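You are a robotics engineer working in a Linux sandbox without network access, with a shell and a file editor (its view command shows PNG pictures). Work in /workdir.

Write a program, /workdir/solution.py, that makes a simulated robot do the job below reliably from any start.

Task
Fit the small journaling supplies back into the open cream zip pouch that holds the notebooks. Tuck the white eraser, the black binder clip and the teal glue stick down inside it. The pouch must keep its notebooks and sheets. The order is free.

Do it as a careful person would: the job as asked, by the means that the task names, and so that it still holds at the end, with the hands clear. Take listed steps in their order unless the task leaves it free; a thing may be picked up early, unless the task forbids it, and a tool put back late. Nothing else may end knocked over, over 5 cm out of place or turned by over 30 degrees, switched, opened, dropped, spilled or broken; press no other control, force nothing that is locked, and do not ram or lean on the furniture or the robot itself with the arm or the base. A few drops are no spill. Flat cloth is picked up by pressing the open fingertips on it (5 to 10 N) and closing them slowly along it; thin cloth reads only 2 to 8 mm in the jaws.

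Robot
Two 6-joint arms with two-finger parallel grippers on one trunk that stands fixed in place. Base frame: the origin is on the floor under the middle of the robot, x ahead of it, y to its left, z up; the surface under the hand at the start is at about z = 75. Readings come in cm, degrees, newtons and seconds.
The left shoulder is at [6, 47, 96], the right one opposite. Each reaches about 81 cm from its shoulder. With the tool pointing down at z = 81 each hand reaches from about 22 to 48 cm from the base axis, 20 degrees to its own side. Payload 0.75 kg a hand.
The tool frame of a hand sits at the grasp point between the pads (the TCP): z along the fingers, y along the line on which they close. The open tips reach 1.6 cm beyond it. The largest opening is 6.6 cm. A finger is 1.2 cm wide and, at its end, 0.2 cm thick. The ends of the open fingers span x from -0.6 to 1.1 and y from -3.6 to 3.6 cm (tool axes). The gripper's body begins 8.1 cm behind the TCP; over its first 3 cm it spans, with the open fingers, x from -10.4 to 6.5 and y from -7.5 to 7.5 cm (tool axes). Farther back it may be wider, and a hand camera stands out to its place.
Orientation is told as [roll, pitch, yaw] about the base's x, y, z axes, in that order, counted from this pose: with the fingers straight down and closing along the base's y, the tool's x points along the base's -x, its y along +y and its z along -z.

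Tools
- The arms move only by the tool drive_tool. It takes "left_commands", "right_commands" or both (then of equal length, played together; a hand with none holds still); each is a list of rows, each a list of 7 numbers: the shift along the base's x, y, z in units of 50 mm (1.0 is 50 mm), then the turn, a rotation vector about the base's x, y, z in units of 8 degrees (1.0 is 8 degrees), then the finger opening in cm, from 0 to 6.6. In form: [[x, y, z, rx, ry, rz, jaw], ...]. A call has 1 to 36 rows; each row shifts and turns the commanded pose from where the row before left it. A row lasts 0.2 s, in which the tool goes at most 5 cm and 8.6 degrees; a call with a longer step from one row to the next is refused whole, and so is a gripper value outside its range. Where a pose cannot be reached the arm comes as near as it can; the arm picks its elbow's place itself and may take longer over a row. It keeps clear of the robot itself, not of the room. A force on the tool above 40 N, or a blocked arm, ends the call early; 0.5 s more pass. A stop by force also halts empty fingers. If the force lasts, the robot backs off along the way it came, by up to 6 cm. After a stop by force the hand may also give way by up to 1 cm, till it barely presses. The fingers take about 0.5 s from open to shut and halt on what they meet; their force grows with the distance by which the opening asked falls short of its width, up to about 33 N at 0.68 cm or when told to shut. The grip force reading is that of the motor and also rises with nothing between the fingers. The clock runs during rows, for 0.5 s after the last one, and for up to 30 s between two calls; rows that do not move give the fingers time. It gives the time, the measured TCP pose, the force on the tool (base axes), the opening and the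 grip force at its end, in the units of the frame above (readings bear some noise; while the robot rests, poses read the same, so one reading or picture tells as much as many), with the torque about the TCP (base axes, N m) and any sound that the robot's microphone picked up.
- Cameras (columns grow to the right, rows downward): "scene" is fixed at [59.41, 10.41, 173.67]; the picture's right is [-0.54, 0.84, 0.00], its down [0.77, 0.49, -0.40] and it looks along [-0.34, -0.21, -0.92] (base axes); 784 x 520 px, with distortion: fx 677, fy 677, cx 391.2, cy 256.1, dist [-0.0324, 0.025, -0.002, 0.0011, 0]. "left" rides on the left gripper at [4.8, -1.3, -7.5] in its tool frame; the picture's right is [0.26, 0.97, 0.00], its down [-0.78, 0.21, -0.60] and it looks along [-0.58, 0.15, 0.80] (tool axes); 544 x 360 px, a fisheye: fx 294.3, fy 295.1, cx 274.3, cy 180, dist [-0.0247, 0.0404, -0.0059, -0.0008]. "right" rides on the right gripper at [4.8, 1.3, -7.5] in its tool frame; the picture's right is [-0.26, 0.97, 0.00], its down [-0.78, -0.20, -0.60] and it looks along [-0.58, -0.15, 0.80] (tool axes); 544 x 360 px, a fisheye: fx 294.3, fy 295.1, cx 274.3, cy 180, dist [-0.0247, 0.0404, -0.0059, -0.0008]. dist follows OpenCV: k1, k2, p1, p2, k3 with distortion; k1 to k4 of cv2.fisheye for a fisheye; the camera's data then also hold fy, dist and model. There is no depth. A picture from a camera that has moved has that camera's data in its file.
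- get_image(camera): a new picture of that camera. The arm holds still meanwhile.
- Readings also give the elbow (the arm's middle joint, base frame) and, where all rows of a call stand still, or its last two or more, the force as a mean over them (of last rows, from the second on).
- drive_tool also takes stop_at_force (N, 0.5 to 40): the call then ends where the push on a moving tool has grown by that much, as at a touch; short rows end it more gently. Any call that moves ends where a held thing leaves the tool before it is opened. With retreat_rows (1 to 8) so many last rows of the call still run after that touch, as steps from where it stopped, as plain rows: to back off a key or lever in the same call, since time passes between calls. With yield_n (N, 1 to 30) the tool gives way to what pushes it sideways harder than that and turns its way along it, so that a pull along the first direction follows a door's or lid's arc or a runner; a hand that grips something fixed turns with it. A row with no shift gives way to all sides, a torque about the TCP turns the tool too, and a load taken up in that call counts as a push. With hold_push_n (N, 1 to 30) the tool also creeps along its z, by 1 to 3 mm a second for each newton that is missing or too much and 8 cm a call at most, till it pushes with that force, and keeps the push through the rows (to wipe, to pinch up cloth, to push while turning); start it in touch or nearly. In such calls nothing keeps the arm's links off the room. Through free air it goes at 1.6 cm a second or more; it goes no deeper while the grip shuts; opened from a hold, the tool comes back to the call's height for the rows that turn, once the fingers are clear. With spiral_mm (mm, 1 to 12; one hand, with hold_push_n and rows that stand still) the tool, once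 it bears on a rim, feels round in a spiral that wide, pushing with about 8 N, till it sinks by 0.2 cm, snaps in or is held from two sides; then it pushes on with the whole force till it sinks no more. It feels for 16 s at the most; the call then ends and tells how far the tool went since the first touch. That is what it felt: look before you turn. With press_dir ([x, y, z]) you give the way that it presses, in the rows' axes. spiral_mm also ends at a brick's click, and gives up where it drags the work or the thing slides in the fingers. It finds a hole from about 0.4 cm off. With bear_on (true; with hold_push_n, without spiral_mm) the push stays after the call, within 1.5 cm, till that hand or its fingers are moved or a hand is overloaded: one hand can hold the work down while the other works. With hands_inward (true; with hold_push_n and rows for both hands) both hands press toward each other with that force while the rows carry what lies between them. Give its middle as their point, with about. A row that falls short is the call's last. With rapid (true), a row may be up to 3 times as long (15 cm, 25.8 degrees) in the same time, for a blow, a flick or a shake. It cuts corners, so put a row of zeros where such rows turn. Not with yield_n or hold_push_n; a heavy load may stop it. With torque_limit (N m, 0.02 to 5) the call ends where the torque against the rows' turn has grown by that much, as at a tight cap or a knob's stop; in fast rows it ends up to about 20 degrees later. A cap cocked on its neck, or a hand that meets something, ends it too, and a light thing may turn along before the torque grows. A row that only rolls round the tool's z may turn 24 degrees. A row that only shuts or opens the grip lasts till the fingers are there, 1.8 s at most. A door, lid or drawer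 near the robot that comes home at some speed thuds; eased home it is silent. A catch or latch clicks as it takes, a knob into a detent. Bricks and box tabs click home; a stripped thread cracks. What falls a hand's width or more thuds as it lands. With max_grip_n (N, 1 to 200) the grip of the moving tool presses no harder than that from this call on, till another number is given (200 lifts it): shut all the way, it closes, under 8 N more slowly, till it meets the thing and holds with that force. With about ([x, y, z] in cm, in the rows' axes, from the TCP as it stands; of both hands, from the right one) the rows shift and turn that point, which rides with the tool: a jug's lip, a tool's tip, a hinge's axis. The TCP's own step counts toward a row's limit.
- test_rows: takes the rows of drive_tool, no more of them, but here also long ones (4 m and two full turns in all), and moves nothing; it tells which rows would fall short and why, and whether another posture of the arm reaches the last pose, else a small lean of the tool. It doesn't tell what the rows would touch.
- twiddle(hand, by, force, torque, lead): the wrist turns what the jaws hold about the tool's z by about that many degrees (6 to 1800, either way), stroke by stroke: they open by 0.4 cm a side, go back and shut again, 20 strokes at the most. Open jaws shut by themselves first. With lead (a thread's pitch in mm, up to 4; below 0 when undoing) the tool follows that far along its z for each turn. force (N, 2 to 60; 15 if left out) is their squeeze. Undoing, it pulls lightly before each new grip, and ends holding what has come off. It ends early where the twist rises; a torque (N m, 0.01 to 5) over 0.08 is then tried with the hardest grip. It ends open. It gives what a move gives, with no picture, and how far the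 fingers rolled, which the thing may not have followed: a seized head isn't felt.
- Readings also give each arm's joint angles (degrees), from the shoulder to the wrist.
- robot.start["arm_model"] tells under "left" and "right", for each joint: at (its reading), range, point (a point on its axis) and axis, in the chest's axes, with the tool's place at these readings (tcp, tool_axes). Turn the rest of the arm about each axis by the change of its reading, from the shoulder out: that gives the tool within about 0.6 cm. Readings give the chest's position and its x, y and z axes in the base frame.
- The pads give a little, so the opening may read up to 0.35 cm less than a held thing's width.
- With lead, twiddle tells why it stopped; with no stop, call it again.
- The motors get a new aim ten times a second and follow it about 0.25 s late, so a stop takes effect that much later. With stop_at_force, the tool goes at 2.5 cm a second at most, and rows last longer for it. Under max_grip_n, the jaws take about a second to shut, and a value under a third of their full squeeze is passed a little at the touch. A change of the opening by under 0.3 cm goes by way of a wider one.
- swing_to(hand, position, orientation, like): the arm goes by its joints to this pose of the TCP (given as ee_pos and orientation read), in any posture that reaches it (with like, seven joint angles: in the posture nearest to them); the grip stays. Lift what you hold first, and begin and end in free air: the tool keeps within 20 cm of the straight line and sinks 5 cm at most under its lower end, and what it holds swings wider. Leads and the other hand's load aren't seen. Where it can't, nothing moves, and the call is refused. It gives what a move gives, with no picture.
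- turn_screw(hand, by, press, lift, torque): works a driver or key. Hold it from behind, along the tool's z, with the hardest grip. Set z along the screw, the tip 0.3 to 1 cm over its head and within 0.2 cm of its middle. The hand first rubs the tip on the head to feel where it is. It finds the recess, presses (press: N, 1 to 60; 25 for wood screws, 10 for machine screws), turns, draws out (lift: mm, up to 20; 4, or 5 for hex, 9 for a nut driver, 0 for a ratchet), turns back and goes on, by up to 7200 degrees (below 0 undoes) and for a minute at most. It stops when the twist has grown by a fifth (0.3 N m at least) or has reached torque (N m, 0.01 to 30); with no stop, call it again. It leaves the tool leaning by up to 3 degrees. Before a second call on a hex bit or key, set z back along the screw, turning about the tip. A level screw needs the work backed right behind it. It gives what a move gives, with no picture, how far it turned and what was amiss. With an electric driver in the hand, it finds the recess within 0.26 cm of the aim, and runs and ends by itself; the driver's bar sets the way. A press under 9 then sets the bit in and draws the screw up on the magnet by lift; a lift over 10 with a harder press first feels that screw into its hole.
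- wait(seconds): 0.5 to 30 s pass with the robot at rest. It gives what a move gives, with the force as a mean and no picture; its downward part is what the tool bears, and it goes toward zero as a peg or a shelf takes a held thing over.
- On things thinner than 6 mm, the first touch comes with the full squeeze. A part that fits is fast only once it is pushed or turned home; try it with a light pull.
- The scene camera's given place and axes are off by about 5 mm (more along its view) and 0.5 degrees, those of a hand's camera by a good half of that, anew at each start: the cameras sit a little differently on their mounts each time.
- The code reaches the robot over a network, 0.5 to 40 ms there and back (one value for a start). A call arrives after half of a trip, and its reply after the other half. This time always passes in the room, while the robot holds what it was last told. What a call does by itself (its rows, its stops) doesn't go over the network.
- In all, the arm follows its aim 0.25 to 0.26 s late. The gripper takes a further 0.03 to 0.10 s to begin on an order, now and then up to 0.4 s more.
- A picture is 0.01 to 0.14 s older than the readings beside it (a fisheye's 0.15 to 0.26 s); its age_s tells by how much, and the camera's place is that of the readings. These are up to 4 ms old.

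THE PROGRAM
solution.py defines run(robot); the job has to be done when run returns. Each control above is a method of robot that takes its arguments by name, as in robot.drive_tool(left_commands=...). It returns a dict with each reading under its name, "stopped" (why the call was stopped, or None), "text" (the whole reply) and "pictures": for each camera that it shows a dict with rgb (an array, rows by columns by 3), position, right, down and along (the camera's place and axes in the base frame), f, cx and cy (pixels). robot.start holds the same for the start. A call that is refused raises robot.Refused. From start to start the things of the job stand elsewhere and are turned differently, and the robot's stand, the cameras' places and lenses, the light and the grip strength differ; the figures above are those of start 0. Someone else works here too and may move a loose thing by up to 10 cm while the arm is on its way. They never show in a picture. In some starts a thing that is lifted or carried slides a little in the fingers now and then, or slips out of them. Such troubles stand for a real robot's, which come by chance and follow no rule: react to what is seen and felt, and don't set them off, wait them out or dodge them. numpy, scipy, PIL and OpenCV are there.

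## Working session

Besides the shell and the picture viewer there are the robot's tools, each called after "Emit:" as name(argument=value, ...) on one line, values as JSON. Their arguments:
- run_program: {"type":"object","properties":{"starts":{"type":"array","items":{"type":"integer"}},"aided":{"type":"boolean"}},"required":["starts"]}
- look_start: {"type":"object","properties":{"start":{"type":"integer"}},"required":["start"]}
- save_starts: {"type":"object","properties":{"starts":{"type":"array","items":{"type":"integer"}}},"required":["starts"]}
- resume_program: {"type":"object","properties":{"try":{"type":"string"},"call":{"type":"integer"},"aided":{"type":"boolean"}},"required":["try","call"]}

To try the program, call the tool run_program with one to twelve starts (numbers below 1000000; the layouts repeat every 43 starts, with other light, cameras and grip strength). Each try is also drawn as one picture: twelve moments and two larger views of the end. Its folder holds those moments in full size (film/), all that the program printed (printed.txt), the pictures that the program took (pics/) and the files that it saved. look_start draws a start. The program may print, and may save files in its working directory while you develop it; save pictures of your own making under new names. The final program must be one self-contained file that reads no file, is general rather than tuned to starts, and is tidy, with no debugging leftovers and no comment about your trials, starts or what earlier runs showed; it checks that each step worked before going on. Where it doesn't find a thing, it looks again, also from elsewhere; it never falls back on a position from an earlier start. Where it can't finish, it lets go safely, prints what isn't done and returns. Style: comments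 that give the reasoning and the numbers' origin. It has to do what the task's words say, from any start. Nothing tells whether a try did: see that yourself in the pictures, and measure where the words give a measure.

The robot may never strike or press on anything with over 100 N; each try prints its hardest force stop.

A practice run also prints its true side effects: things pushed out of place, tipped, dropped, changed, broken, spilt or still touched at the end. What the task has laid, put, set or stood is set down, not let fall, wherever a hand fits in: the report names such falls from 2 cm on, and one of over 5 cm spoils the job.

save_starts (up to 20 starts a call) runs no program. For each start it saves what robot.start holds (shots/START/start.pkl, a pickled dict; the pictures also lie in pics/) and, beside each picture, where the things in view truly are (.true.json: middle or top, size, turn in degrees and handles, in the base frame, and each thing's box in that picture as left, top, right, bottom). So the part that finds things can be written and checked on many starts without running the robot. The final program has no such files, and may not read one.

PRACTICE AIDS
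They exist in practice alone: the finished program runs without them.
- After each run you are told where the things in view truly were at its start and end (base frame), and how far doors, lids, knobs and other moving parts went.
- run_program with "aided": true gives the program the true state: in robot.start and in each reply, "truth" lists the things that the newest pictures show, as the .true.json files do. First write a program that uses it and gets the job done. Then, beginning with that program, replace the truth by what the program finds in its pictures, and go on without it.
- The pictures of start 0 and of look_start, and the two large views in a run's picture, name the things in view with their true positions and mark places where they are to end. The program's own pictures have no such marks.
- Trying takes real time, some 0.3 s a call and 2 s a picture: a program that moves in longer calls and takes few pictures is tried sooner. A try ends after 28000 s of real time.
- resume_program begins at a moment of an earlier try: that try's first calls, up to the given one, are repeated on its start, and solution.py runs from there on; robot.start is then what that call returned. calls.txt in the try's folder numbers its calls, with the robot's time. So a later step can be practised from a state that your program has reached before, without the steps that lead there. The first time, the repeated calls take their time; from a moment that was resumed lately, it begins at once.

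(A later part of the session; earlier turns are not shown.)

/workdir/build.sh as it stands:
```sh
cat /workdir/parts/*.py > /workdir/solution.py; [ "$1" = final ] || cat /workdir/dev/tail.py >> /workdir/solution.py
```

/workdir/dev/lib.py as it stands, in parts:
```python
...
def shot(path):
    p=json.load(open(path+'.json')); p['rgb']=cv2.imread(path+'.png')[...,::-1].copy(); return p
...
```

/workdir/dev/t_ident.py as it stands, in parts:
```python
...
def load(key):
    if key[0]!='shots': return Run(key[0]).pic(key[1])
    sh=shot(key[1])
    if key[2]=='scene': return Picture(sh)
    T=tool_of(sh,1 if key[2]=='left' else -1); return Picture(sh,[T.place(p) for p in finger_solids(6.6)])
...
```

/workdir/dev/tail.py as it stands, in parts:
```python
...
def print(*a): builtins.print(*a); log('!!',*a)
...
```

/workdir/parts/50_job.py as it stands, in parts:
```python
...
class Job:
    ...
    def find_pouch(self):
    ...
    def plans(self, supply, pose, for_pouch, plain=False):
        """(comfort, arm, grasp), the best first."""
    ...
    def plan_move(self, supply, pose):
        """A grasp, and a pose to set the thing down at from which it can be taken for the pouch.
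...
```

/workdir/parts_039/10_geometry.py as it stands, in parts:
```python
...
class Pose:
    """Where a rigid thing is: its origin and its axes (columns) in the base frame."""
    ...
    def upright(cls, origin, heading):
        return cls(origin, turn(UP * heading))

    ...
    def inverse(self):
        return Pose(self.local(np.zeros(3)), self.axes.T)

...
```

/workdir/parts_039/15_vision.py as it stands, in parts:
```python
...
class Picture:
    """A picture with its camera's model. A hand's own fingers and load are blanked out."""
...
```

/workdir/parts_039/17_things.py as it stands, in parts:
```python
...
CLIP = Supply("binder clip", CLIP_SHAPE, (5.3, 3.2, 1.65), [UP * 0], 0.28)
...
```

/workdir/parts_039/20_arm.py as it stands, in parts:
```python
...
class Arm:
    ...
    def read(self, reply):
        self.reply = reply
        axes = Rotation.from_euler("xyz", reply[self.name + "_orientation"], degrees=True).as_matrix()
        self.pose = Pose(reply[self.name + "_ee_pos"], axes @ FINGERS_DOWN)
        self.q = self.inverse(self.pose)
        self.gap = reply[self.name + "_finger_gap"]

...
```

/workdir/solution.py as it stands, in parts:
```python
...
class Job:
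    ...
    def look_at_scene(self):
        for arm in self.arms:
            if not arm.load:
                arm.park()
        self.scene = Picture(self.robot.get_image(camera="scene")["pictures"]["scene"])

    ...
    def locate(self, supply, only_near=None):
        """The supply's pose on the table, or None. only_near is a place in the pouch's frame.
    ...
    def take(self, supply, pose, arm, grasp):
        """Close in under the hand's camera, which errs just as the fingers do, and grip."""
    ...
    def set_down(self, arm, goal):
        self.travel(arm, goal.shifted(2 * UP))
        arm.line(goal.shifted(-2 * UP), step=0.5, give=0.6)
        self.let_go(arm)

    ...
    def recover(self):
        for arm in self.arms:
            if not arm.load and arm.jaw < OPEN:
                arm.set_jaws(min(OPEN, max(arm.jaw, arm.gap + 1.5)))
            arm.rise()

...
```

```bash
cd /workdir && cat runs/039_start196/printed.txt; ls runs/039_start196/pics | tr '\n' ' '; cat > /tmp/pm196.py <<'EOF'
exec(open('/workdir/dev/lib.py').read())
st=pickle.load(open(sorted(glob.glob('/workdir/shots/*/start.pkl'))[0],'rb'))
class R: start=st
job=Job(R())
fs=sorted(glob.glob('/workdir/runs/039_start196/pics/*scene.png'),key=lambda f:int(f.split('/')[-1].split('_')[0]))
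job.scene=Picture(shot(fs[-1][:-4]))
job.find_pouch(); print(job.pouch.origin, job.pouch.heading)
pose=Pose.upright([46.9,-3.6,0],103)@CLIP.rests[0]
t=time.process_time()
d=job.plans(CLIP,pose,True); print('direct',len(d),time.process_time()-t)
m=job.plans(CLIP,pose,False); print('moves',[(round(c,1),a.name,g.cost,g.opening) for c,a,g in m],time.process_time()-t)
r=job.plan_move(CLIP,pose); print(time.process_time()-t)
if r:
    arm,g,there=r
    print(arm.name,g.pose.origin,g.pose.axes.round(2),g.opening,g.cost,there.origin)
    grip=pose.inverse()@g.pose; print(grip.origin,grip.axes.round(2))
print(CLIP.size)
EOF
python /tmp/pm196.py; cat parts/17_things.py
```

```text
binder clip: it is no longer where it was
binder clip: no hand can get at it
binder clip: no hand can get at it
binder clip: no hand can get at it
binder clip: no hand can get at it
Not in the pouch: binder clip.
000_left.json 000_left.png 000_right.json 000_right.png 000_scene.json 000_scene.png 004_scene.json 004_scene.png 008_left.json 008_left.png 013_right.json 013_right.png 016_right.json 016_right.png 018_right.json 018_right.png 027_right.json 027_right.png 030_right.json 030_right.png 032_right.json 032_right.png 116_scene.json 116_scene.png 118_scene.json 118_scene.png 122_left.json 122_left.png 127_right.json 127_right.png 129_right.json 129_right.png 131_right.json 131_right.png 144_right.json 144_right.png 146_right.json 146_right.png 148_right.json 148_right.png 210_scene.json 210_scene.png 213_right.json 213_right.png 216_scene.json 216_scene.png 219_right.json 219_right.png 222_right.json 222_right.png 225_right.json 225_right.png 228_scene.json 228_scene.png 231_right.json 231_right.png 233_scene.json 233_scene.png 236_right.json 236_right.png 238_scene.json 238_scene.png 241_right.json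 241_right.png 243_scene.json 243_scene.png 246_right.json 246_right.png 248_scene.json 248_scene.png [62.38935905 -6.56958511 87.5       ] -2.7806549754356027
direct 0 0.0557272419999999
moves [(np.float64(10.0), 'right', 16.0, 6.6), (np.float64(9.7), 'right', 19.5, 6.6), (np.float64(9.7), 'right', 23.0, 6.6), (np.float64(8.1), 'right', 26.5, 6.6), (np.float64(4.3), 'right', 19.5, 6.6), (np.float64(-6.3), 'right', 26.5, 6.6), (np.float64(-8.3), 'left', 18.7, np.float64(5.200000000000001)), (np.float64(-8.7), 'left', 23.7, np.float64(5.200000000000001)), (np.float64(-12.6), 'right', 25.7, np.float64(5.200000000000001)), (np.float64(-14.4), 'left', 30.7, np.float64(5.200000000000001)), (np.float64(-15.5), 'left', 27.2, np.float64(5.200000000000001))] 0.18826071300000002
0.8864230979999999
right [46.7081552  -3.64429086 76.98564065] [[-0.84 -0.22  0.49]
 [-0.19  0.97  0.11]
 [-0.5   0.   -0.87]] 6.6 16.0 [ 30.8081552  -12.04429086  76.98564065]
[-1.77635684e-15  1.96891109e-01  1.16064065e+00] [[ 0.    1.   -0.  ]
 [ 0.87 -0.   -0.5 ]
 [-0.5   0.   -0.87]]
[5.3  3.2  1.65]


# ---------------------------------------------------------------- the things

def barrel(*rings):
    return [(x, radius * np.cos(angle), radius * np.sin(angle)) for x, radius in rings for angle in np.arange(20) * np.pi / 10]


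# A supply's frame sits in the middle of its bounding box. x runs along it, from the end that the
# jaws take to the foot that goes into the pouch first; y runs across the jaws.
# Between the black fingers, a white thing stands out by its brightness more than by its colour,
# and the cap's lit dome stands out from its shaded side.
DOME = (-4.85, 0.5), (-4.7, 1.0), (-4.35, 1.24)
GLUE_SHAPE = Shape([Solid(barrel(*DOME, (-1.3, 1.24)), TEAL), Solid(barrel((-1.3, 1.17), (4.85, 1.17)), GREY)])
HELD_GLUE_SHAPE = Shape([Solid(barrel(*DOME), TEAL), Solid(barrel((-4.35, 1.15), (-1.3, 1.24)), TEAL),
                         Solid(barrel((-1.3, 1.17), (4.85, 1.17)), WHITE)])
ERASER_SHAPE, HELD_ERASER_SHAPE = (Shape([Solid(grid_points([-3.1, 3.1], [-1.08, 1.08], [-0.6, 0.57]), tone)])
                                   for tone in (GREY, (GREY + 2 * PALE) / 3))
CLIP_PROFILE = [(-2.65, 0.81), (-1.15, 0.81), (-0.65, 0), (-1.15, -0.81), (-2.65, -0.81)]
CLIP_WIRE = np.array([(-0.65, 1.1, 0), (-0.15, 0.55, 0), (2.1, 0.6, -0.1), (2.58, 0.28, -0.15)])
CLIP_SHAPE = Shape([Solid([(x, y, z) for x, z in CLIP_PROFILE for y in (-1.6, 1.6)], BLACK)],
                   polyline([*CLIP_WIRE, *(CLIP_WIRE * [1, -1, 1])[::-1]], PLAIN, 0.6))
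CLIP_REVERSED = Pose.upright([-3.3, 0, 0], 180)    # with the body in the same place


class Supply:
    """size: along x, y, z. rests: the ways it can stand or lie, the usual one first.
    quality: the least that its outline gets in a clear view."""

    def __init__(self, name, shape, size, rests, quality, held_shape=None):
        self.name, self.shape, self.size, self.quality = name, shape, np.array(size), quality
        self.held_shape = held_shape or shape
        self.rests = [Pose(UP * (TABLE + self.extent(turn(spin), UP) / 2), turn(spin)) for spin in rests]
        self.corners = grid_points(*np.outer(self.size, [-0.5, 0.5]))

    def extent(self, axes, direction):
        return np.abs(direction @ axes) @ self.size

    def certain(self, seen):
        return seen.in_view > 0.85 and seen.quality > self.quality and seen.relief > 0.3

    def likely(self, seen):
        return seen.quality > 0.75 * self.quality and seen.relief > 0.12


GLUE = Supply("glue stick", GLUE_SHAPE, (9.7, 2.45, 2.45), [LEFT * 90, UP * 0], 0.4, HELD_GLUE_SHAPE)
ERASER = Supply("eraser", ERASER_SHAPE, (6.2, 2.2, 1.2), [UP * 0, AHEAD * 90, LEFT * 90], 0.48, HELD_ERASER_SHAPE)
CLIP = Supply("binder clip", CLIP_SHAPE, (5.3, 3.2, 1.65), [UP * 0], 0.28)

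# The pouch's frame sits in the middle of its mouth; x runs toward the zip's slider. The rim is
# a pale band 0.55 cm wide round the lens-shaped mouth; the yellow notebook marks the middle.
RIM, BOOKS = 87.5, 85.85    # heights of the rim and of the tallest notebook
COVERS = -0.45, 0.6    # y of the yellow notebook's two covers
RIM_X = [-10.6, -9, -7, -5, -2.5, 0, 2.5, 4.5, 6, 7.3, 8.7]
RIM_LEFT = np.transpose([RIM_X, [0.46, 0.99, 1.97, 2.54, 2.83, 2.97, 3.19, 3.26, 2.86, 1.84, 0.42], np.zeros(11)])
RIM_RIGHT = np.transpose([RIM_X, [0.3, -0.27, -1.73, -2.66, -3.31, -3.6, -3.38, -2.78, -1.94, -0.91, 0.12], np.zeros(11)])


def band(line):
    """Both borders of the rim along one side, the inner one without the ends where the sides meet."""
    across = np.cross(np.gradient(line, axis=0), UP)
    across *= 0.28 / np.linalg.norm(across, axis=1, keepdims=True)
    return polyline(line + across, PALE, 0.8) + polyline((line - across)[-2:0:-1], PALE)


def bulge(middle, side, shift):
    """The canvas gives way round this x, on one side (1 left, -1 right) or on both (0)."""
    def bend(points):
        x, y, z = points.T
        return np.outer(np.exp(-((x - middle) / 4.5) ** 2) * (z > -1) * (side * (y - 0.3) >= 0), shift)
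    return bend


POUCH_SHAPE = Shape(
    lines=band(RIM_RIGHT) + band(RIM_LEFT[::-1]) + polyline(
        [(x, y, BOOKS - RIM) for x, y in ((7, 0.72), (-7.2, 0.72), (-7.2, -0.55), (7, -0.55))], YELLOW, 0.7),
    bends=[bulge(-3.5, 1, 0.5 * LEFT), bulge(-3.5, -1, 0.6 * LEFT), bulge(2.5, 1, 0.3 * LEFT), bulge(2.5, -1, 0.4 * LEFT),
           bulge(-11, 0, 0.4 * AHEAD), bulge(-11, 0, 0.3 * LEFT)])
POUCH_REST = Pose.upright(UP * RIM, 0)


def centred_on_books(picture, pouch):
    """The pouch's pose, shifted sideways onto the yellow notebook's covers; None if they do not show.

    Between the fingers, the near rim is hard to tell from the wall below it, while the covers are
    the only thin yellow lines. The load may hide the far one, so a single line is the near one."""
    ys = np.arange(-60, 61) / 20
    strip = grid_points(np.arange(-7.5, -2, 0.1), ys, [BOOKS - RIM]).reshape(-1, len(ys), 3)
    yellow = sample(picture.layer(0.8)[0], picture.pixels(pouch.place(strip))) @ YELLOW
    ridges = cv2.morphologyEx(yellow, cv2.MORPH_TOPHAT, np.ones((1, 13)))
    lines = cv2.blur(np.clip((ridges - 0.3) / 0.6, 0, 1), (3, 1)).mean(0)    # a cover stands out by about 1
    near, far = COVERS if pouch.local(picture.camera.origin)[1] < 0 else COVERS[::-1]
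    shifts = ys[20:-20]
    merits = np.interp(near + shifts, ys, lines) + 0.7 * np.interp(far + shifts, ys, lines)
    return pouch.shifted(pouch.axes[:, 1] * shifts[merits.argmax()]) if merits.max() > 0.2 else None


def pouch_blocks(pouch):
    """The body, and the narrow beak by which the rim overhangs it at the end without the slider."""
    return [Block(pouch, [-9, -3.7, TABLE - RIM], [11.5, 3.7, 0.2]), Block(pouch, [-11.4, -1.6, -8], [-9, 1.6, 0.2])]
```

```bash
cd /workdir && sed -n 60,140p dev/tail.py; sed -n 205,232p runs/039_start196/calls.txt | cut -c1-160; grep -n "robot.start" parts/*.py
```

```text
    log(f'  {picture.name} cand {supply.name[:2]}',' '.join(f"{x.quality:.2f}/{x.relief:.2f}@{x.pose.origin[:2].round().astype(int)}"+('*' if t and np.linalg.norm((x.pose.origin-t['centre'])[:2])<4 else '') for x in r[:3]), f"true {t['centre']} {t['yaw']}" if t and supply is _S.get('sup') else '')
_wrap(Job,'candidates',after=_cand)
_wrap(Job,'locate',before=lambda s,sup,**k:(_S.update(sup=sup),log(f'{"  confirm" if k else "=="} {sup.name} t={s.robot.t}')),after=lambda r,s,sup,**k:r and log('  located',r.origin.round(1),round(r.heading)))
_wrap(Job,'take',before=lambda s,sup,p,a,g:log(f'take {a.name} hd{bearing(g.pose.axes[:,2]):.0f} tilt{np.degrees(np.arccos(-g.pose.axes[2,2])):.0f} open{g.opening:.1f} cost{g.cost:.1f} comfort{s.comfort(a,g):.0f} q{a.inverse(g.pose).round()}'),
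      after=lambda r,s,sup,p,a,g:log(f'  taken gap {a.gap} foot{a.load.foot.round(1)} tilt{a.load.tilt:.0f}'))
_wrap(Job,'set_down',before=lambda s,a,g:log('set_down',g.origin.round()))
_wrap(Job,'plan_move',before=lambda *a:_S.update(c=_time.process_time()),after=lambda r,*a:log('  plan_move',bool(r),round(_time.process_time()-_S['c'],1),'s'))
def _sp(r,s,a):
    _S['P']=r[1]; log(f'tuck {a.name} q{a.q.round()} tilt{a.load.tilt:.0f} foot{a.load.foot.round(1)}'); _S['in']=a; _state(a,False)
def _state(a,look=True):
    if not a.load or not _S['truth'] and not _S.get('P'): return
    if look and _S['truth']: a.look()
    L=a.load; P=_S['P']; T=a.pose@L.pose
    log(f"   believed centre{(P.local(T.origin)+RIM*UP).round(1)} foot{(P.local(a.pose.place(L.foot))+RIM*UP).round(1)} | {_where(L.supply.name)} "+(' '.join(f"{m[:2]}{_tpouch().local(_S['now'][m]['centre'])[1]:.1f}" for m in ('kraft card','grey notebook','yellow notebook') if m in _S['now']) if _tpouch() else ''))
_wrap(Job,'sight_pouch',after=_sp)
_wrap(Arm,'bob',after=lambda r,a,*x,**k:(log('   sink',r) if k.get('give') else log('   hop'),_S.get('in') is a and _state(a)))
_wrap(Arm,'creep',after=lambda r,a,*x,**k:_S.get('in') is a and _state(a))
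_wrap(Arm,'line',after=lambda r,a,*x,**k:k.get('give') and (log('   sink',r),_S.get('in') is a and _state(a)))
def _done(r,s,a):
    _S['in']=None
    if _S['truth']: a.look(); log('  END',' | '.join(filter(None,map(_where,('glue stick','eraser','binder clip')))),_S['truth']['canvas zip pouch']['centre'])
_wrap(Job,'tuck',after=_done)
_wrap(Job,'check_load',after=lambda r,s,a,p:log(f'  {p.name} check_load foot{a.load.foot.round(1)} tilt{a.load.tilt:.0f} lean{a.load.lean:.0f}'))
_wrap(Job,'poke',before=lambda s,a:log('   sink poke'))
_wrap(Job,'sinks',after=lambda r,s,a:log('   gone',r,a.gap))
_wrap(Job,'recover',before=lambda s:_S.update({'in':None}))
_wrap(Job,'__init__',after=lambda r,s,robot:_S.update(job=s))
_run=run
def run(robot):
    _S['now']={}
    try: _run(_Robot(robot))
    except _Tipped: print('pouch tipped')
    finally: pickle.dump(_REC,open('rec.pkl','wb')); log('cpu',round(_time.process_time()))
_wrap(Job,'clip_on_books',after=lambda r,s:log('  on books',r))
def _st(a):
    if _S['truth']: a.look(); log('   stroke',_where('binder clip'))
_wrap(Job,'stroke',before=lambda s,a,p:(log('  STROKE'),_S.update(stroke=a)),after=lambda r,s,a,p:_S.update(stroke=None))
_wrap(Arm,'creep',after=lambda r,a,*x,**k:_S.get('stroke') and _st(a))
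_wrap(Arm,'bob',after=lambda r,a,*x,**k:_S.get('stroke') and _st(a))
205 279.2 s get_image
206 283.9 s drive_tool
207 283.9 s get_image
208 289.4 s drive_tool
209 290.4 s drive_tool
210 290.4 s get_image
211 294.7 s drive_tool
212 294.8 s get_image
213 300.4 s drive_tool
214 301.3 s drive_tool
215 301.3 s get_image
216 305.8 s drive_tool
217 305.8 s get_image
parts/20_arm.py:38:        model = robot.start["arm_model"][name]
parts/20_arm.py:40:        self.shoulder = shoulder + robot.start["chest position"]
parts/20_arm.py:47:        self.read(robot.start)
parts/20_arm.py:49:        self.mount = self.pose.inverse() @ Picture(robot.start["pictures"][name]).camera
```

```bash
cd /workdir && sh build.sh && cat >> solution.py <<'EOF'

# ---- practice only: move the clip with the lengthwise grasp, twice
_grasps=grasps
def grasps(supply,pose,for_pouch):
    for g in _grasps(supply,pose,for_pouch):
        if for_pouch or abs(g.pose.axes[:,1]@pose.axes[:,1])<0.5: yield g
def _run(robot):
    job=Job(robot)
    for _ in range(2):
        try:
            pose=job.locate(CLIP)
            if not pose: print('not seen'); break
            move=job.plan_move(CLIP,pose)
            if not move: print('no move'); break
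            arm,grasp,there=move
            job.take(CLIP,pose,arm,grasp)
            g=arm.gap
            job.set_down(arm,there)
            job.look_at_scene()
            t=_S['now'].get('binder clip')
            print('moved; gap',g,'cost',grasp.cost,'to',there.origin.round(1),'true',t and (t['centre'],t['yaw'],t.get('tilt')))
        except (Trouble,robot.Refused) as e:
            print('trouble',e,[a.gap for a in job.arms]); job.recover()
    job.look_at_scene()
EOF
python -c "import ast;ast.parse(open('solution.py').read())"
```

```text
(no output)
```

Emit:
run_program(starts=[196,3,11,20,28,37], aided=true)

```text
start 196: the program ran to its end; ended at 111 s after 71 calls; force stops 0; side effects: none; picture: runs/040_start196/film.png
truly, at the start (base frame, cm): glue stick middle [35.7, 8.4, 79.8], turned 36.0 degrees; canvas zip pouch middle [62.1, -5.5, 80.8]; eraser middle [32.3, 1.4, 75.6], turned -104.0 degrees; binder clip middle [44.1, -11.7, 75.8], turned 9.0 degrees; sticker sheet middle [61.3, -7.9, 80.7], its own corners [[55.5, -7.3, 75.1], [67.0, -8.9, 75.1], [67.1, -8.5, 86.2], [55.6, -7.0, 86.2]], 10% lying open; sticker sheet middle [61.3, -7.8, 80.5], its own corners [[55.2, -7.1, 75.1], [67.3, -8.7, 75.1], [67.4, -8.5, 85.9], [55.3, -6.9, 85.9]], 10% lying open; pen middle [51.0, -32.1, 76.0], turned -142.0 degrees; kraft card middle [61.6, -8.2, 80.7], its own corners [[57.2, -7.8, 75.1], [66.1, -8.9, 75.1], [66.1, -8.5, 86.3], [57.2, -7.4, 86.3]], 12% lying open; pink sticker book cover middle [54.4, -28.4, 75.5], turned to -0.0 degrees (shut 0.0, open 180.0); pink sticker book middle [54.3, -28.3, 75.2], turned -45.0 degrees; grey notebook middle [62.0, -7.0, 80.2], turned 83.0 degrees; grey notebook cover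 middle [62.2, -6.2, 80.3], turned to -0.0 degrees (shut 0.0, open 180.0); mesh pen pouch middle [53.2, -33.5, 76.5]; yellow notebook middle [62.7, -5.6, 80.8], turned 82.0 degrees; yellow notebook cover middle [62.8, -4.9, 80.7], turned to 0.0 degrees (shut 0.0, open 180.0); brush pen middle [53.7, -32.7, 76.1], turned 43.0 degrees
truly, at the end (base frame, cm): glue stick middle [35.7, 8.4, 79.8], turned 36.0 degrees; canvas zip pouch middle [62.1, -5.5, 80.8]; eraser middle [32.3, 1.4, 75.6], turned -104.0 degrees; binder clip middle [44.7, -13.1, 75.8], turned 15.0 degrees
truly, parts that move: pink sticker book cover turns from 0 (shut) to 180 (open) degrees: -0 at the start, -0 to -0 on the way, -0 at the end; grey notebook cover turns from 0 (shut) to 180 (open) degrees: -0 at the start, -0 to -0 on the way, -0 at the end; yellow notebook cover turns from 0 (shut) to 180 (open) degrees: 0 at the start, 0 to 0 on the way, 0 at the end; white memo book cover turns from 0 (shut) to 180 (open) degrees: -0 at the start, -0 to -0 on the way, -0 at the end; black sticker album cover turns from 0 (shut) to 180 (open) degrees: -0 at the start, -0 to -0 on the way, -0 at the end
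moved; gap 5.1 cost 16.0 to [ 44.1 -12.3  77. ] true ([44.6, -12.3, 75.8], 11.0, 0)
moved; gap 5.1 cost 16.0 to [ 44.4 -12.9  76.7] true ([44.7, -13.1, 75.8], 15.0, 0)

start 3: the program ran to its end; ended at 68 s after 31 calls; force stops 2, the hardest at 55 N; side effects: none; picture: runs/040_start3/film.png
truly, at the start (base frame, cm): glue stick middle [34.6, 3.3, 79.8], turned 26.0 degrees; canvas zip pouch middle [57.1, -5.5, 80.8]; eraser middle [32.2, -20.8, 75.6], turned -65.0 degrees; binder clip middle [35.0, -42.1, 75.8], turned 72.0 degrees; index card middle [39.8, 61.0, 75.0], its own corners [[36.1, 66.2, 75.0], [36.1, 55.7, 75.0], [43.5, 55.7, 75.0], [43.5, 66.2, 75.0]], 100% lying open; chipboard card middle [55.0, 48.0, 75.1], turned -86.0 degrees; sketch pad middle [51.0, 64.0, 75.4], turned -90.0 degrees; rubber stamp middle [69.5, 45.0, 78.9], turned -82.0 degrees; ink pad middle [71.0, 56.5, 75.8], turned -90.0 degrees; pen middle [46.0, -32.1, 76.0], turned -142.0 degrees; mesh pen pouch middle [48.2, -33.5, 76.5]; brush pen middle [48.7, -32.7, 76.1], turned 43.0 degrees; highlighter middle [50.9, -33.7, 76.5], turned 43.0 degrees; pink sticker book cover middle [49.4, -28.4, 75.5], turned to -0.0 degrees (shut 0.0, open 180.0); rubber stamp middle [76.0, 45.5, 78.9], turned -96.0 degrees; pink sticker book middle [49.3, -28.3, 75.2], turned -45.0 degrees
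truly, at the end (base frame, cm): glue stick middle [34.6, 3.3, 79.8], turned 26.0 degrees; canvas zip pouch middle [57.1, -5.5, 80.8]; eraser middle [32.2, -20.8, 75.6], turned -65.0 degrees; binder clip middle [35.0, -42.1, 75.8], turned 72.0 degrees
truly, parts that move: pink sticker book cover turns from 0 (shut) to 180 (open) degrees: -0 at the start, -0 to -0 on the way, -0 at the end
trouble the fingers met something [6.61, 6.61]
trouble the fingers met something [6.61, 6.61]

start 11: the program ran to its end; ended at 106 s after 55 calls; force stops 0; side effects: none; picture: runs/040_start11/film.png
truly, at the start (base frame, cm): glue stick middle [37.8, 35.1, 79.8], turned -127.0 degrees; canvas zip pouch middle [62.1, -0.5, 80.8]; eraser middle [31.5, -2.1, 75.6], turned -128.0 degrees; binder clip middle [23.5, 7.0, 75.8], turned -79.0 degrees; sticker sheet middle [61.3, -3.0, 80.7], its own corners [[55.5, -2.3, 75.1], [67.0, -3.9, 75.1], [67.1, -3.5, 86.2], [55.6, -2.0, 86.2]], 10% lying open; sticker sheet middle [61.3, -2.8, 80.5], its own corners [[55.2, -2.1, 75.1], [67.3, -3.7, 75.1], [67.4, -3.5, 85.9], [55.3, -1.9, 85.9]], 10% lying open; kraft card middle [61.6, -3.2, 80.7], its own corners [[57.2, -2.8, 75.1], [66.1, -3.9, 75.1], [66.1, -3.5, 86.3], [57.2, -2.4, 86.3]], 12% lying open; grey notebook middle [62.0, -2.0, 80.2], turned 83.0 degrees; grey notebook cover middle [62.2, -1.2, 80.3], turned to -0.0 degrees (shut 0.0, open 180.0); yellow notebook cover middle [62.8, 0.1, 80.7], turned to 0.0 degrees (shut 0.0, open 180.0); yellow notebook middle [62.7, -0.6, 80.8], turned 82.0 degrees; white memo book middle [62.9, 1.0, 80.3], turned -90.0 degrees; white memo book cover middle [63.0, 1.7, 80.4], turned to -0.0 degrees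 (shut 0.0, open 180.0); pen middle [51.0, -27.1, 76.0], turned -142.0 degrees
truly, at the end (base frame, cm): glue stick middle [37.8, 35.1, 79.8], turned -127.0 degrees; canvas zip pouch middle [62.1, -0.5, 80.8]; eraser middle [31.5, -2.1, 75.6], turned -128.0 degrees; binder clip middle [42.3, -4.8, 75.8], turned -64.0 degrees
truly, parts that move: grey notebook cover turns from 0 (shut) to 180 (open) degrees: -0 at the start, -0 to -0 on the way, -0 at the end; yellow notebook cover turns from 0 (shut) to 180 (open) degrees: 0 at the start, 0 to 0 on the way, 0 at the end; white memo book cover turns from 0 (shut) to 180 (open) degrees: -0 at the start, -0 to -0 on the way, -0 at the end; pink sticker book cover turns from 0 (shut) to 180 (open) degrees: -0 at the start, -0 to -0 on the way, -0 at the end; lobster clasp turns from 0 (shut) to 110 (open) degrees: -1.4 at the start, -1.4 to -1.4 on the way, -1.4 at the end; zip pull turns from 0 (shut) to 25 (open) degrees: -5.5 at the start, -5.5 to -5.5 on the way, -5.5 at the end; key ring turns from 0 (shut) to 120 (open) degrees: -3.5 at the start, -3.5 to -3.5 on the way, -3.5 at the end; swivel eye turns from 0 (shut) to 175 (open) degrees: 3.2 at the start, 3.2 to 3.2 on the way, 3.2 at the end
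trouble it is no longer where it was [6.59, 6.59]
moved; gap 5.09 cost 19.5 to [43.1 -6.2 77. ] true ([42.3, -4.8, 75.8], -64.0, 0)

start 20: the program ran to its end; ended at 110 s after 77 calls; force stops 0; side effects: none; picture: runs/040_start20/film.png
truly, at the start (base frame, cm): glue stick middle [40.3, 28.9, 79.8], turned 26.0 degrees; canvas zip pouch middle [62.1, -0.5, 80.8]; eraser middle [35.2, 19.2, 75.6], turned -87.0 degrees; binder clip middle [48.2, -9.7, 75.8], turned -69.0 degrees; sticker sheet middle [61.3, -3.0, 80.7], its own corners [[55.5, -2.3, 75.1], [67.0, -3.9, 75.1], [67.1, -3.5, 86.2], [55.6, -2.0, 86.2]], 10% lying open; sticker sheet middle [61.3, -2.8, 80.5], its own corners [[55.2, -2.1, 75.1], [67.3, -3.7, 75.1], [67.4, -3.5, 85.9], [55.3, -1.9, 85.9]], 10% lying open; kraft card middle [61.6, -3.2, 80.7], its own corners [[57.2, -2.8, 75.1], [66.1, -3.9, 75.1], [66.1, -3.5, 86.3], [57.2, -2.4, 86.3]], 12% lying open; grey notebook middle [62.0, -2.0, 80.2], turned 83.0 degrees; pen middle [51.0, -27.1, 76.0], turned -142.0 degrees; grey notebook cover middle [62.2, -1.2, 80.3], turned to -0.0 degrees (shut 0.0, open 180.0); yellow notebook middle [62.7, -0.6, 80.8], turned 82.0 degrees; yellow notebook cover middle [62.8, 0.1, 80.7], turned to 0.0 degrees (shut 0.0, open 180.0); pink sticker book cover middle [54.4, -23.4, 75.5], turned to -0.0 degrees (shut 0.0, open 180.0); pink sticker book middle [54.3, -23.3, 75.2], turned -45.0 degrees; white memo book middle [62.9, 1.0, 80.3], turned -90.0 degrees; white memo book cover middle [63.0, 1.7, 80.4], turned to -0.0 degrees (shut 0.0, open 180.0)
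truly, at the end (base frame, cm): glue stick middle [40.3, 28.9, 79.8], turned 26.0 degrees; canvas zip pouch middle [62.1, -0.5, 80.8]; eraser middle [35.2, 19.2, 75.6], turned -87.0 degrees; binder clip middle [42.9, -18.1, 75.8], turned -102.0 degrees
truly, parts that move: grey notebook cover turns from 0 (shut) to 180 (open) degrees: -0 at the start, -0 to -0 on the way, -0 at the end; yellow notebook cover turns from 0 (shut) to 180 (open) degrees: 0 at the start, 0 to 0 on the way, 0 at the end; pink sticker book cover turns from 0 (shut) to 180 (open) degrees: -0 at the start, -0 to -0 on the way, -0 at the end; white memo book cover turns from 0 (shut) to 180 (open) degrees: -0 at the start, -0 to -0 on the way, -0 at the end; black sticker album cover turns from 0 (shut) to 180 (open) degrees: -0 at the start, -0 to -0 on the way, -0 at the end
moved; gap 5.09 cost 16.0 to [48.  -8.9 77. ] true ([47.8, -8.8, 75.8], -98.0, 0)
solution.py:767: RuntimeWarning: invalid value encountered in arcsin
  self.tilt, self.lean = bearing([self.down[2], -self.down[0]]), np.degrees(np.arcsin(self.down[1]))
moved; gap 5.08 cost 16.0 to [ 43.  -18.2  77. ] true ([42.9, -18.1, 75.8], -102.0, 0)

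start 28: the program ran to its end; ended at 84 s after 48 calls; force stops 0; side effects: none; picture: runs/040_start28/film.png
truly, at the start (base frame, cm): glue stick middle [44.3, 38.4, 79.8], turned -56.0 degrees; canvas zip pouch middle [57.1, 4.5, 80.8]; eraser middle [24.3, 8.4, 75.6], turned -148.0 degrees; binder clip middle [37.3, -3.4, 75.8], turned 101.0 degrees; sticker sheet middle [56.3, 2.1, 80.7], its own corners [[50.5, 2.7, 75.1], [62.0, 1.1, 75.1], [62.1, 1.5, 86.2], [50.6, 3.0, 86.2]], 10% lying open; sticker sheet middle [56.3, 2.2, 80.5], its own corners [[50.2, 2.9, 75.1], [62.3, 1.3, 75.1], [62.4, 1.5, 85.9], [50.3, 3.1, 85.9]], 10% lying open; kraft card middle [56.6, 1.8, 80.7], its own corners [[52.2, 2.2, 75.1], [61.1, 1.1, 75.1], [61.1, 1.5, 86.3], [52.2, 2.6, 86.3]], 12% lying open; pen middle [46.0, -22.1, 76.0], turned -142.0 degrees; grey notebook middle [57.0, 3.0, 80.2], turned 83.0 degrees; pink sticker book cover middle [49.4, -18.4, 75.5], turned to -0.0 degrees (shut 0.0, open 180.0); grey notebook cover middle [57.2, 3.8, 80.3], turned to -0.0 degrees (shut 0.0, open 180.0); pink sticker book middle [49.3, -18.3, 75.2], turned -45.0 degrees; yellow notebook middle [57.7, 4.4, 80.8], turned 82.0 degrees; yellow notebook cover middle [57.8, 5.1, 80.7], turned to 0.0 degrees (shut 0.0, open 180.0); mesh pen pouch middle [48.2, -23.5, 76.5]; brush pen middle [48.7, -22.7, 76.1], turned 43.0 degrees
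truly, at the end (base frame, cm): glue stick middle [44.3, 38.4, 79.8], turned -56.0 degrees; canvas zip pouch middle [57.1, 4.5, 80.8]; eraser middle [24.3, 8.4, 75.6], turned -148.0 degrees; binder clip middle [43.1, -2.1, 75.8], turned 1.0 degrees
truly, parts that move: pink sticker book cover turns from 0 (shut) to 180 (open) degrees: -0 at the start, -0 to -0 on the way, -0 at the end; grey notebook cover turns from 0 (shut) to 180 (open) degrees: -0 at the start, -0 to -0 on the way, -0 at the end; yellow notebook cover turns from 0 (shut) to 180 (open) degrees: 0 at the start, 0 to 0 on the way, 0 at the end; white memo book cover turns from 0 (shut) to 180 (open) degrees: -0 at the start, -0 to -0 on the way, -0 at the end; black sticker album cover turns from 0 (shut) to 180 (open) degrees: -0 at the start, -0 to -0 on the way, -0 at the end; key ring turns from 0 (shut) to 120 (open) degrees: -3.5 at the start, -3.5 to -3.5 on the way, -3.5 at the end
trouble it is no longer where it was [6.6, 6.6]
moved; gap 5.09 cost 19.5 to [40.9 -0.7 77. ] true ([43.1, -2.1, 75.8], 1.0, 0)

start 37: the program ran to its end; ended at 109 s after 75 calls; force stops 0; side effects: none; picture: runs/040_start37/film.png
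truly, at the start (base frame, cm): glue stick middle [57.6, 13.2, 79.8], turned -160.0 degrees; canvas zip pouch middle [62.1, -5.5, 80.8]; eraser middle [39.5, -1.3, 75.6], turned -93.0 degrees; binder clip middle [38.2, -23.4, 75.8], turned -36.0 degrees; pen middle [51.0, -32.1, 76.0], turned -142.0 degrees; pink sticker book cover middle [54.4, -28.4, 75.5], turned to -0.0 degrees (shut 0.0, open 180.0); mesh pen pouch middle [53.2, -33.5, 76.5]; pink sticker book middle [54.3, -28.3, 75.2], turned -45.0 degrees; brush pen middle [53.7, -32.7, 76.1], turned 43.0 degrees; highlighter middle [55.9, -33.7, 76.5], turned 43.0 degrees; sticker sheet middle [61.3, -7.9, 80.7], its own corners [[55.5, -7.3, 75.1], [67.0, -8.9, 75.1], [67.1, -8.5, 86.2], [55.6, -7.0, 86.2]], 10% lying open; kraft card middle [61.6, -8.2, 80.7], its own corners [[57.2, -7.8, 75.1], [66.1, -8.9, 75.1], [66.1, -8.5, 86.3], [57.2, -7.4, 86.3]], 12% lying open; sticker sheet middle [61.3, -7.8, 80.5], its own corners [[55.2, -7.1, 75.1], [67.3, -8.7, 75.1], [67.4, -8.5, 85.9], [55.3, -6.9, 85.9]], 10% lying open; pen middle [56.2, -36.0, 76.1], turned -137.0 degrees; grey notebook middle [62.0, -7.0, 80.2], turned 83.0 degrees; grey notebook cover middle [62.2, -6.2, 80.3], turned to -0.0 degrees (shut 0.0, open 180.0)
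truly, at the end (base frame, cm): glue stick middle [57.6, 13.2, 79.8], turned -160.0 degrees; canvas zip pouch middle [62.1, -5.5, 80.8]; eraser middle [39.5, -1.3, 75.6], turned -93.0 degrees; binder clip middle [39.6, -22.9, 75.8], turned -9.0 degrees
truly, parts that move: pink sticker book cover turns from 0 (shut) to 180 (open) degrees: -0 at the start, -0 to -0 on the way, -0 at the end; grey notebook cover turns from 0 (shut) to 180 (open) degrees: -0 at the start, -0 to -0 on the way, -0 at the end; yellow notebook cover turns from 0 (shut) to 180 (open) degrees: 0 at the start, 0 to 0 on the way, 0 at the end; white memo book cover turns from 0 (shut) to 180 (open) degrees: -0 at the start, -0 to -0 on the way, -0 at the end; black sticker album cover turns from 0 (shut) to 180 (open) degrees: -0 at the start, -0 to -0 on the way, -0 at the end; zip pull turns from 0 (shut) to 25 (open) degrees: -5.5 at the start, -5.5 to -5.5 on the way, -5.5 at the end
moved; gap 5.17 cost 15.0 to [ 38.9 -23.   76.9] true ([39.0, -23.4, 75.8], -7.0, 0)
moved; gap 5.09 cost 15.0 to [ 39.4 -23.   76.9] true ([39.6, -22.9, 75.8], -9.0, 0)
```

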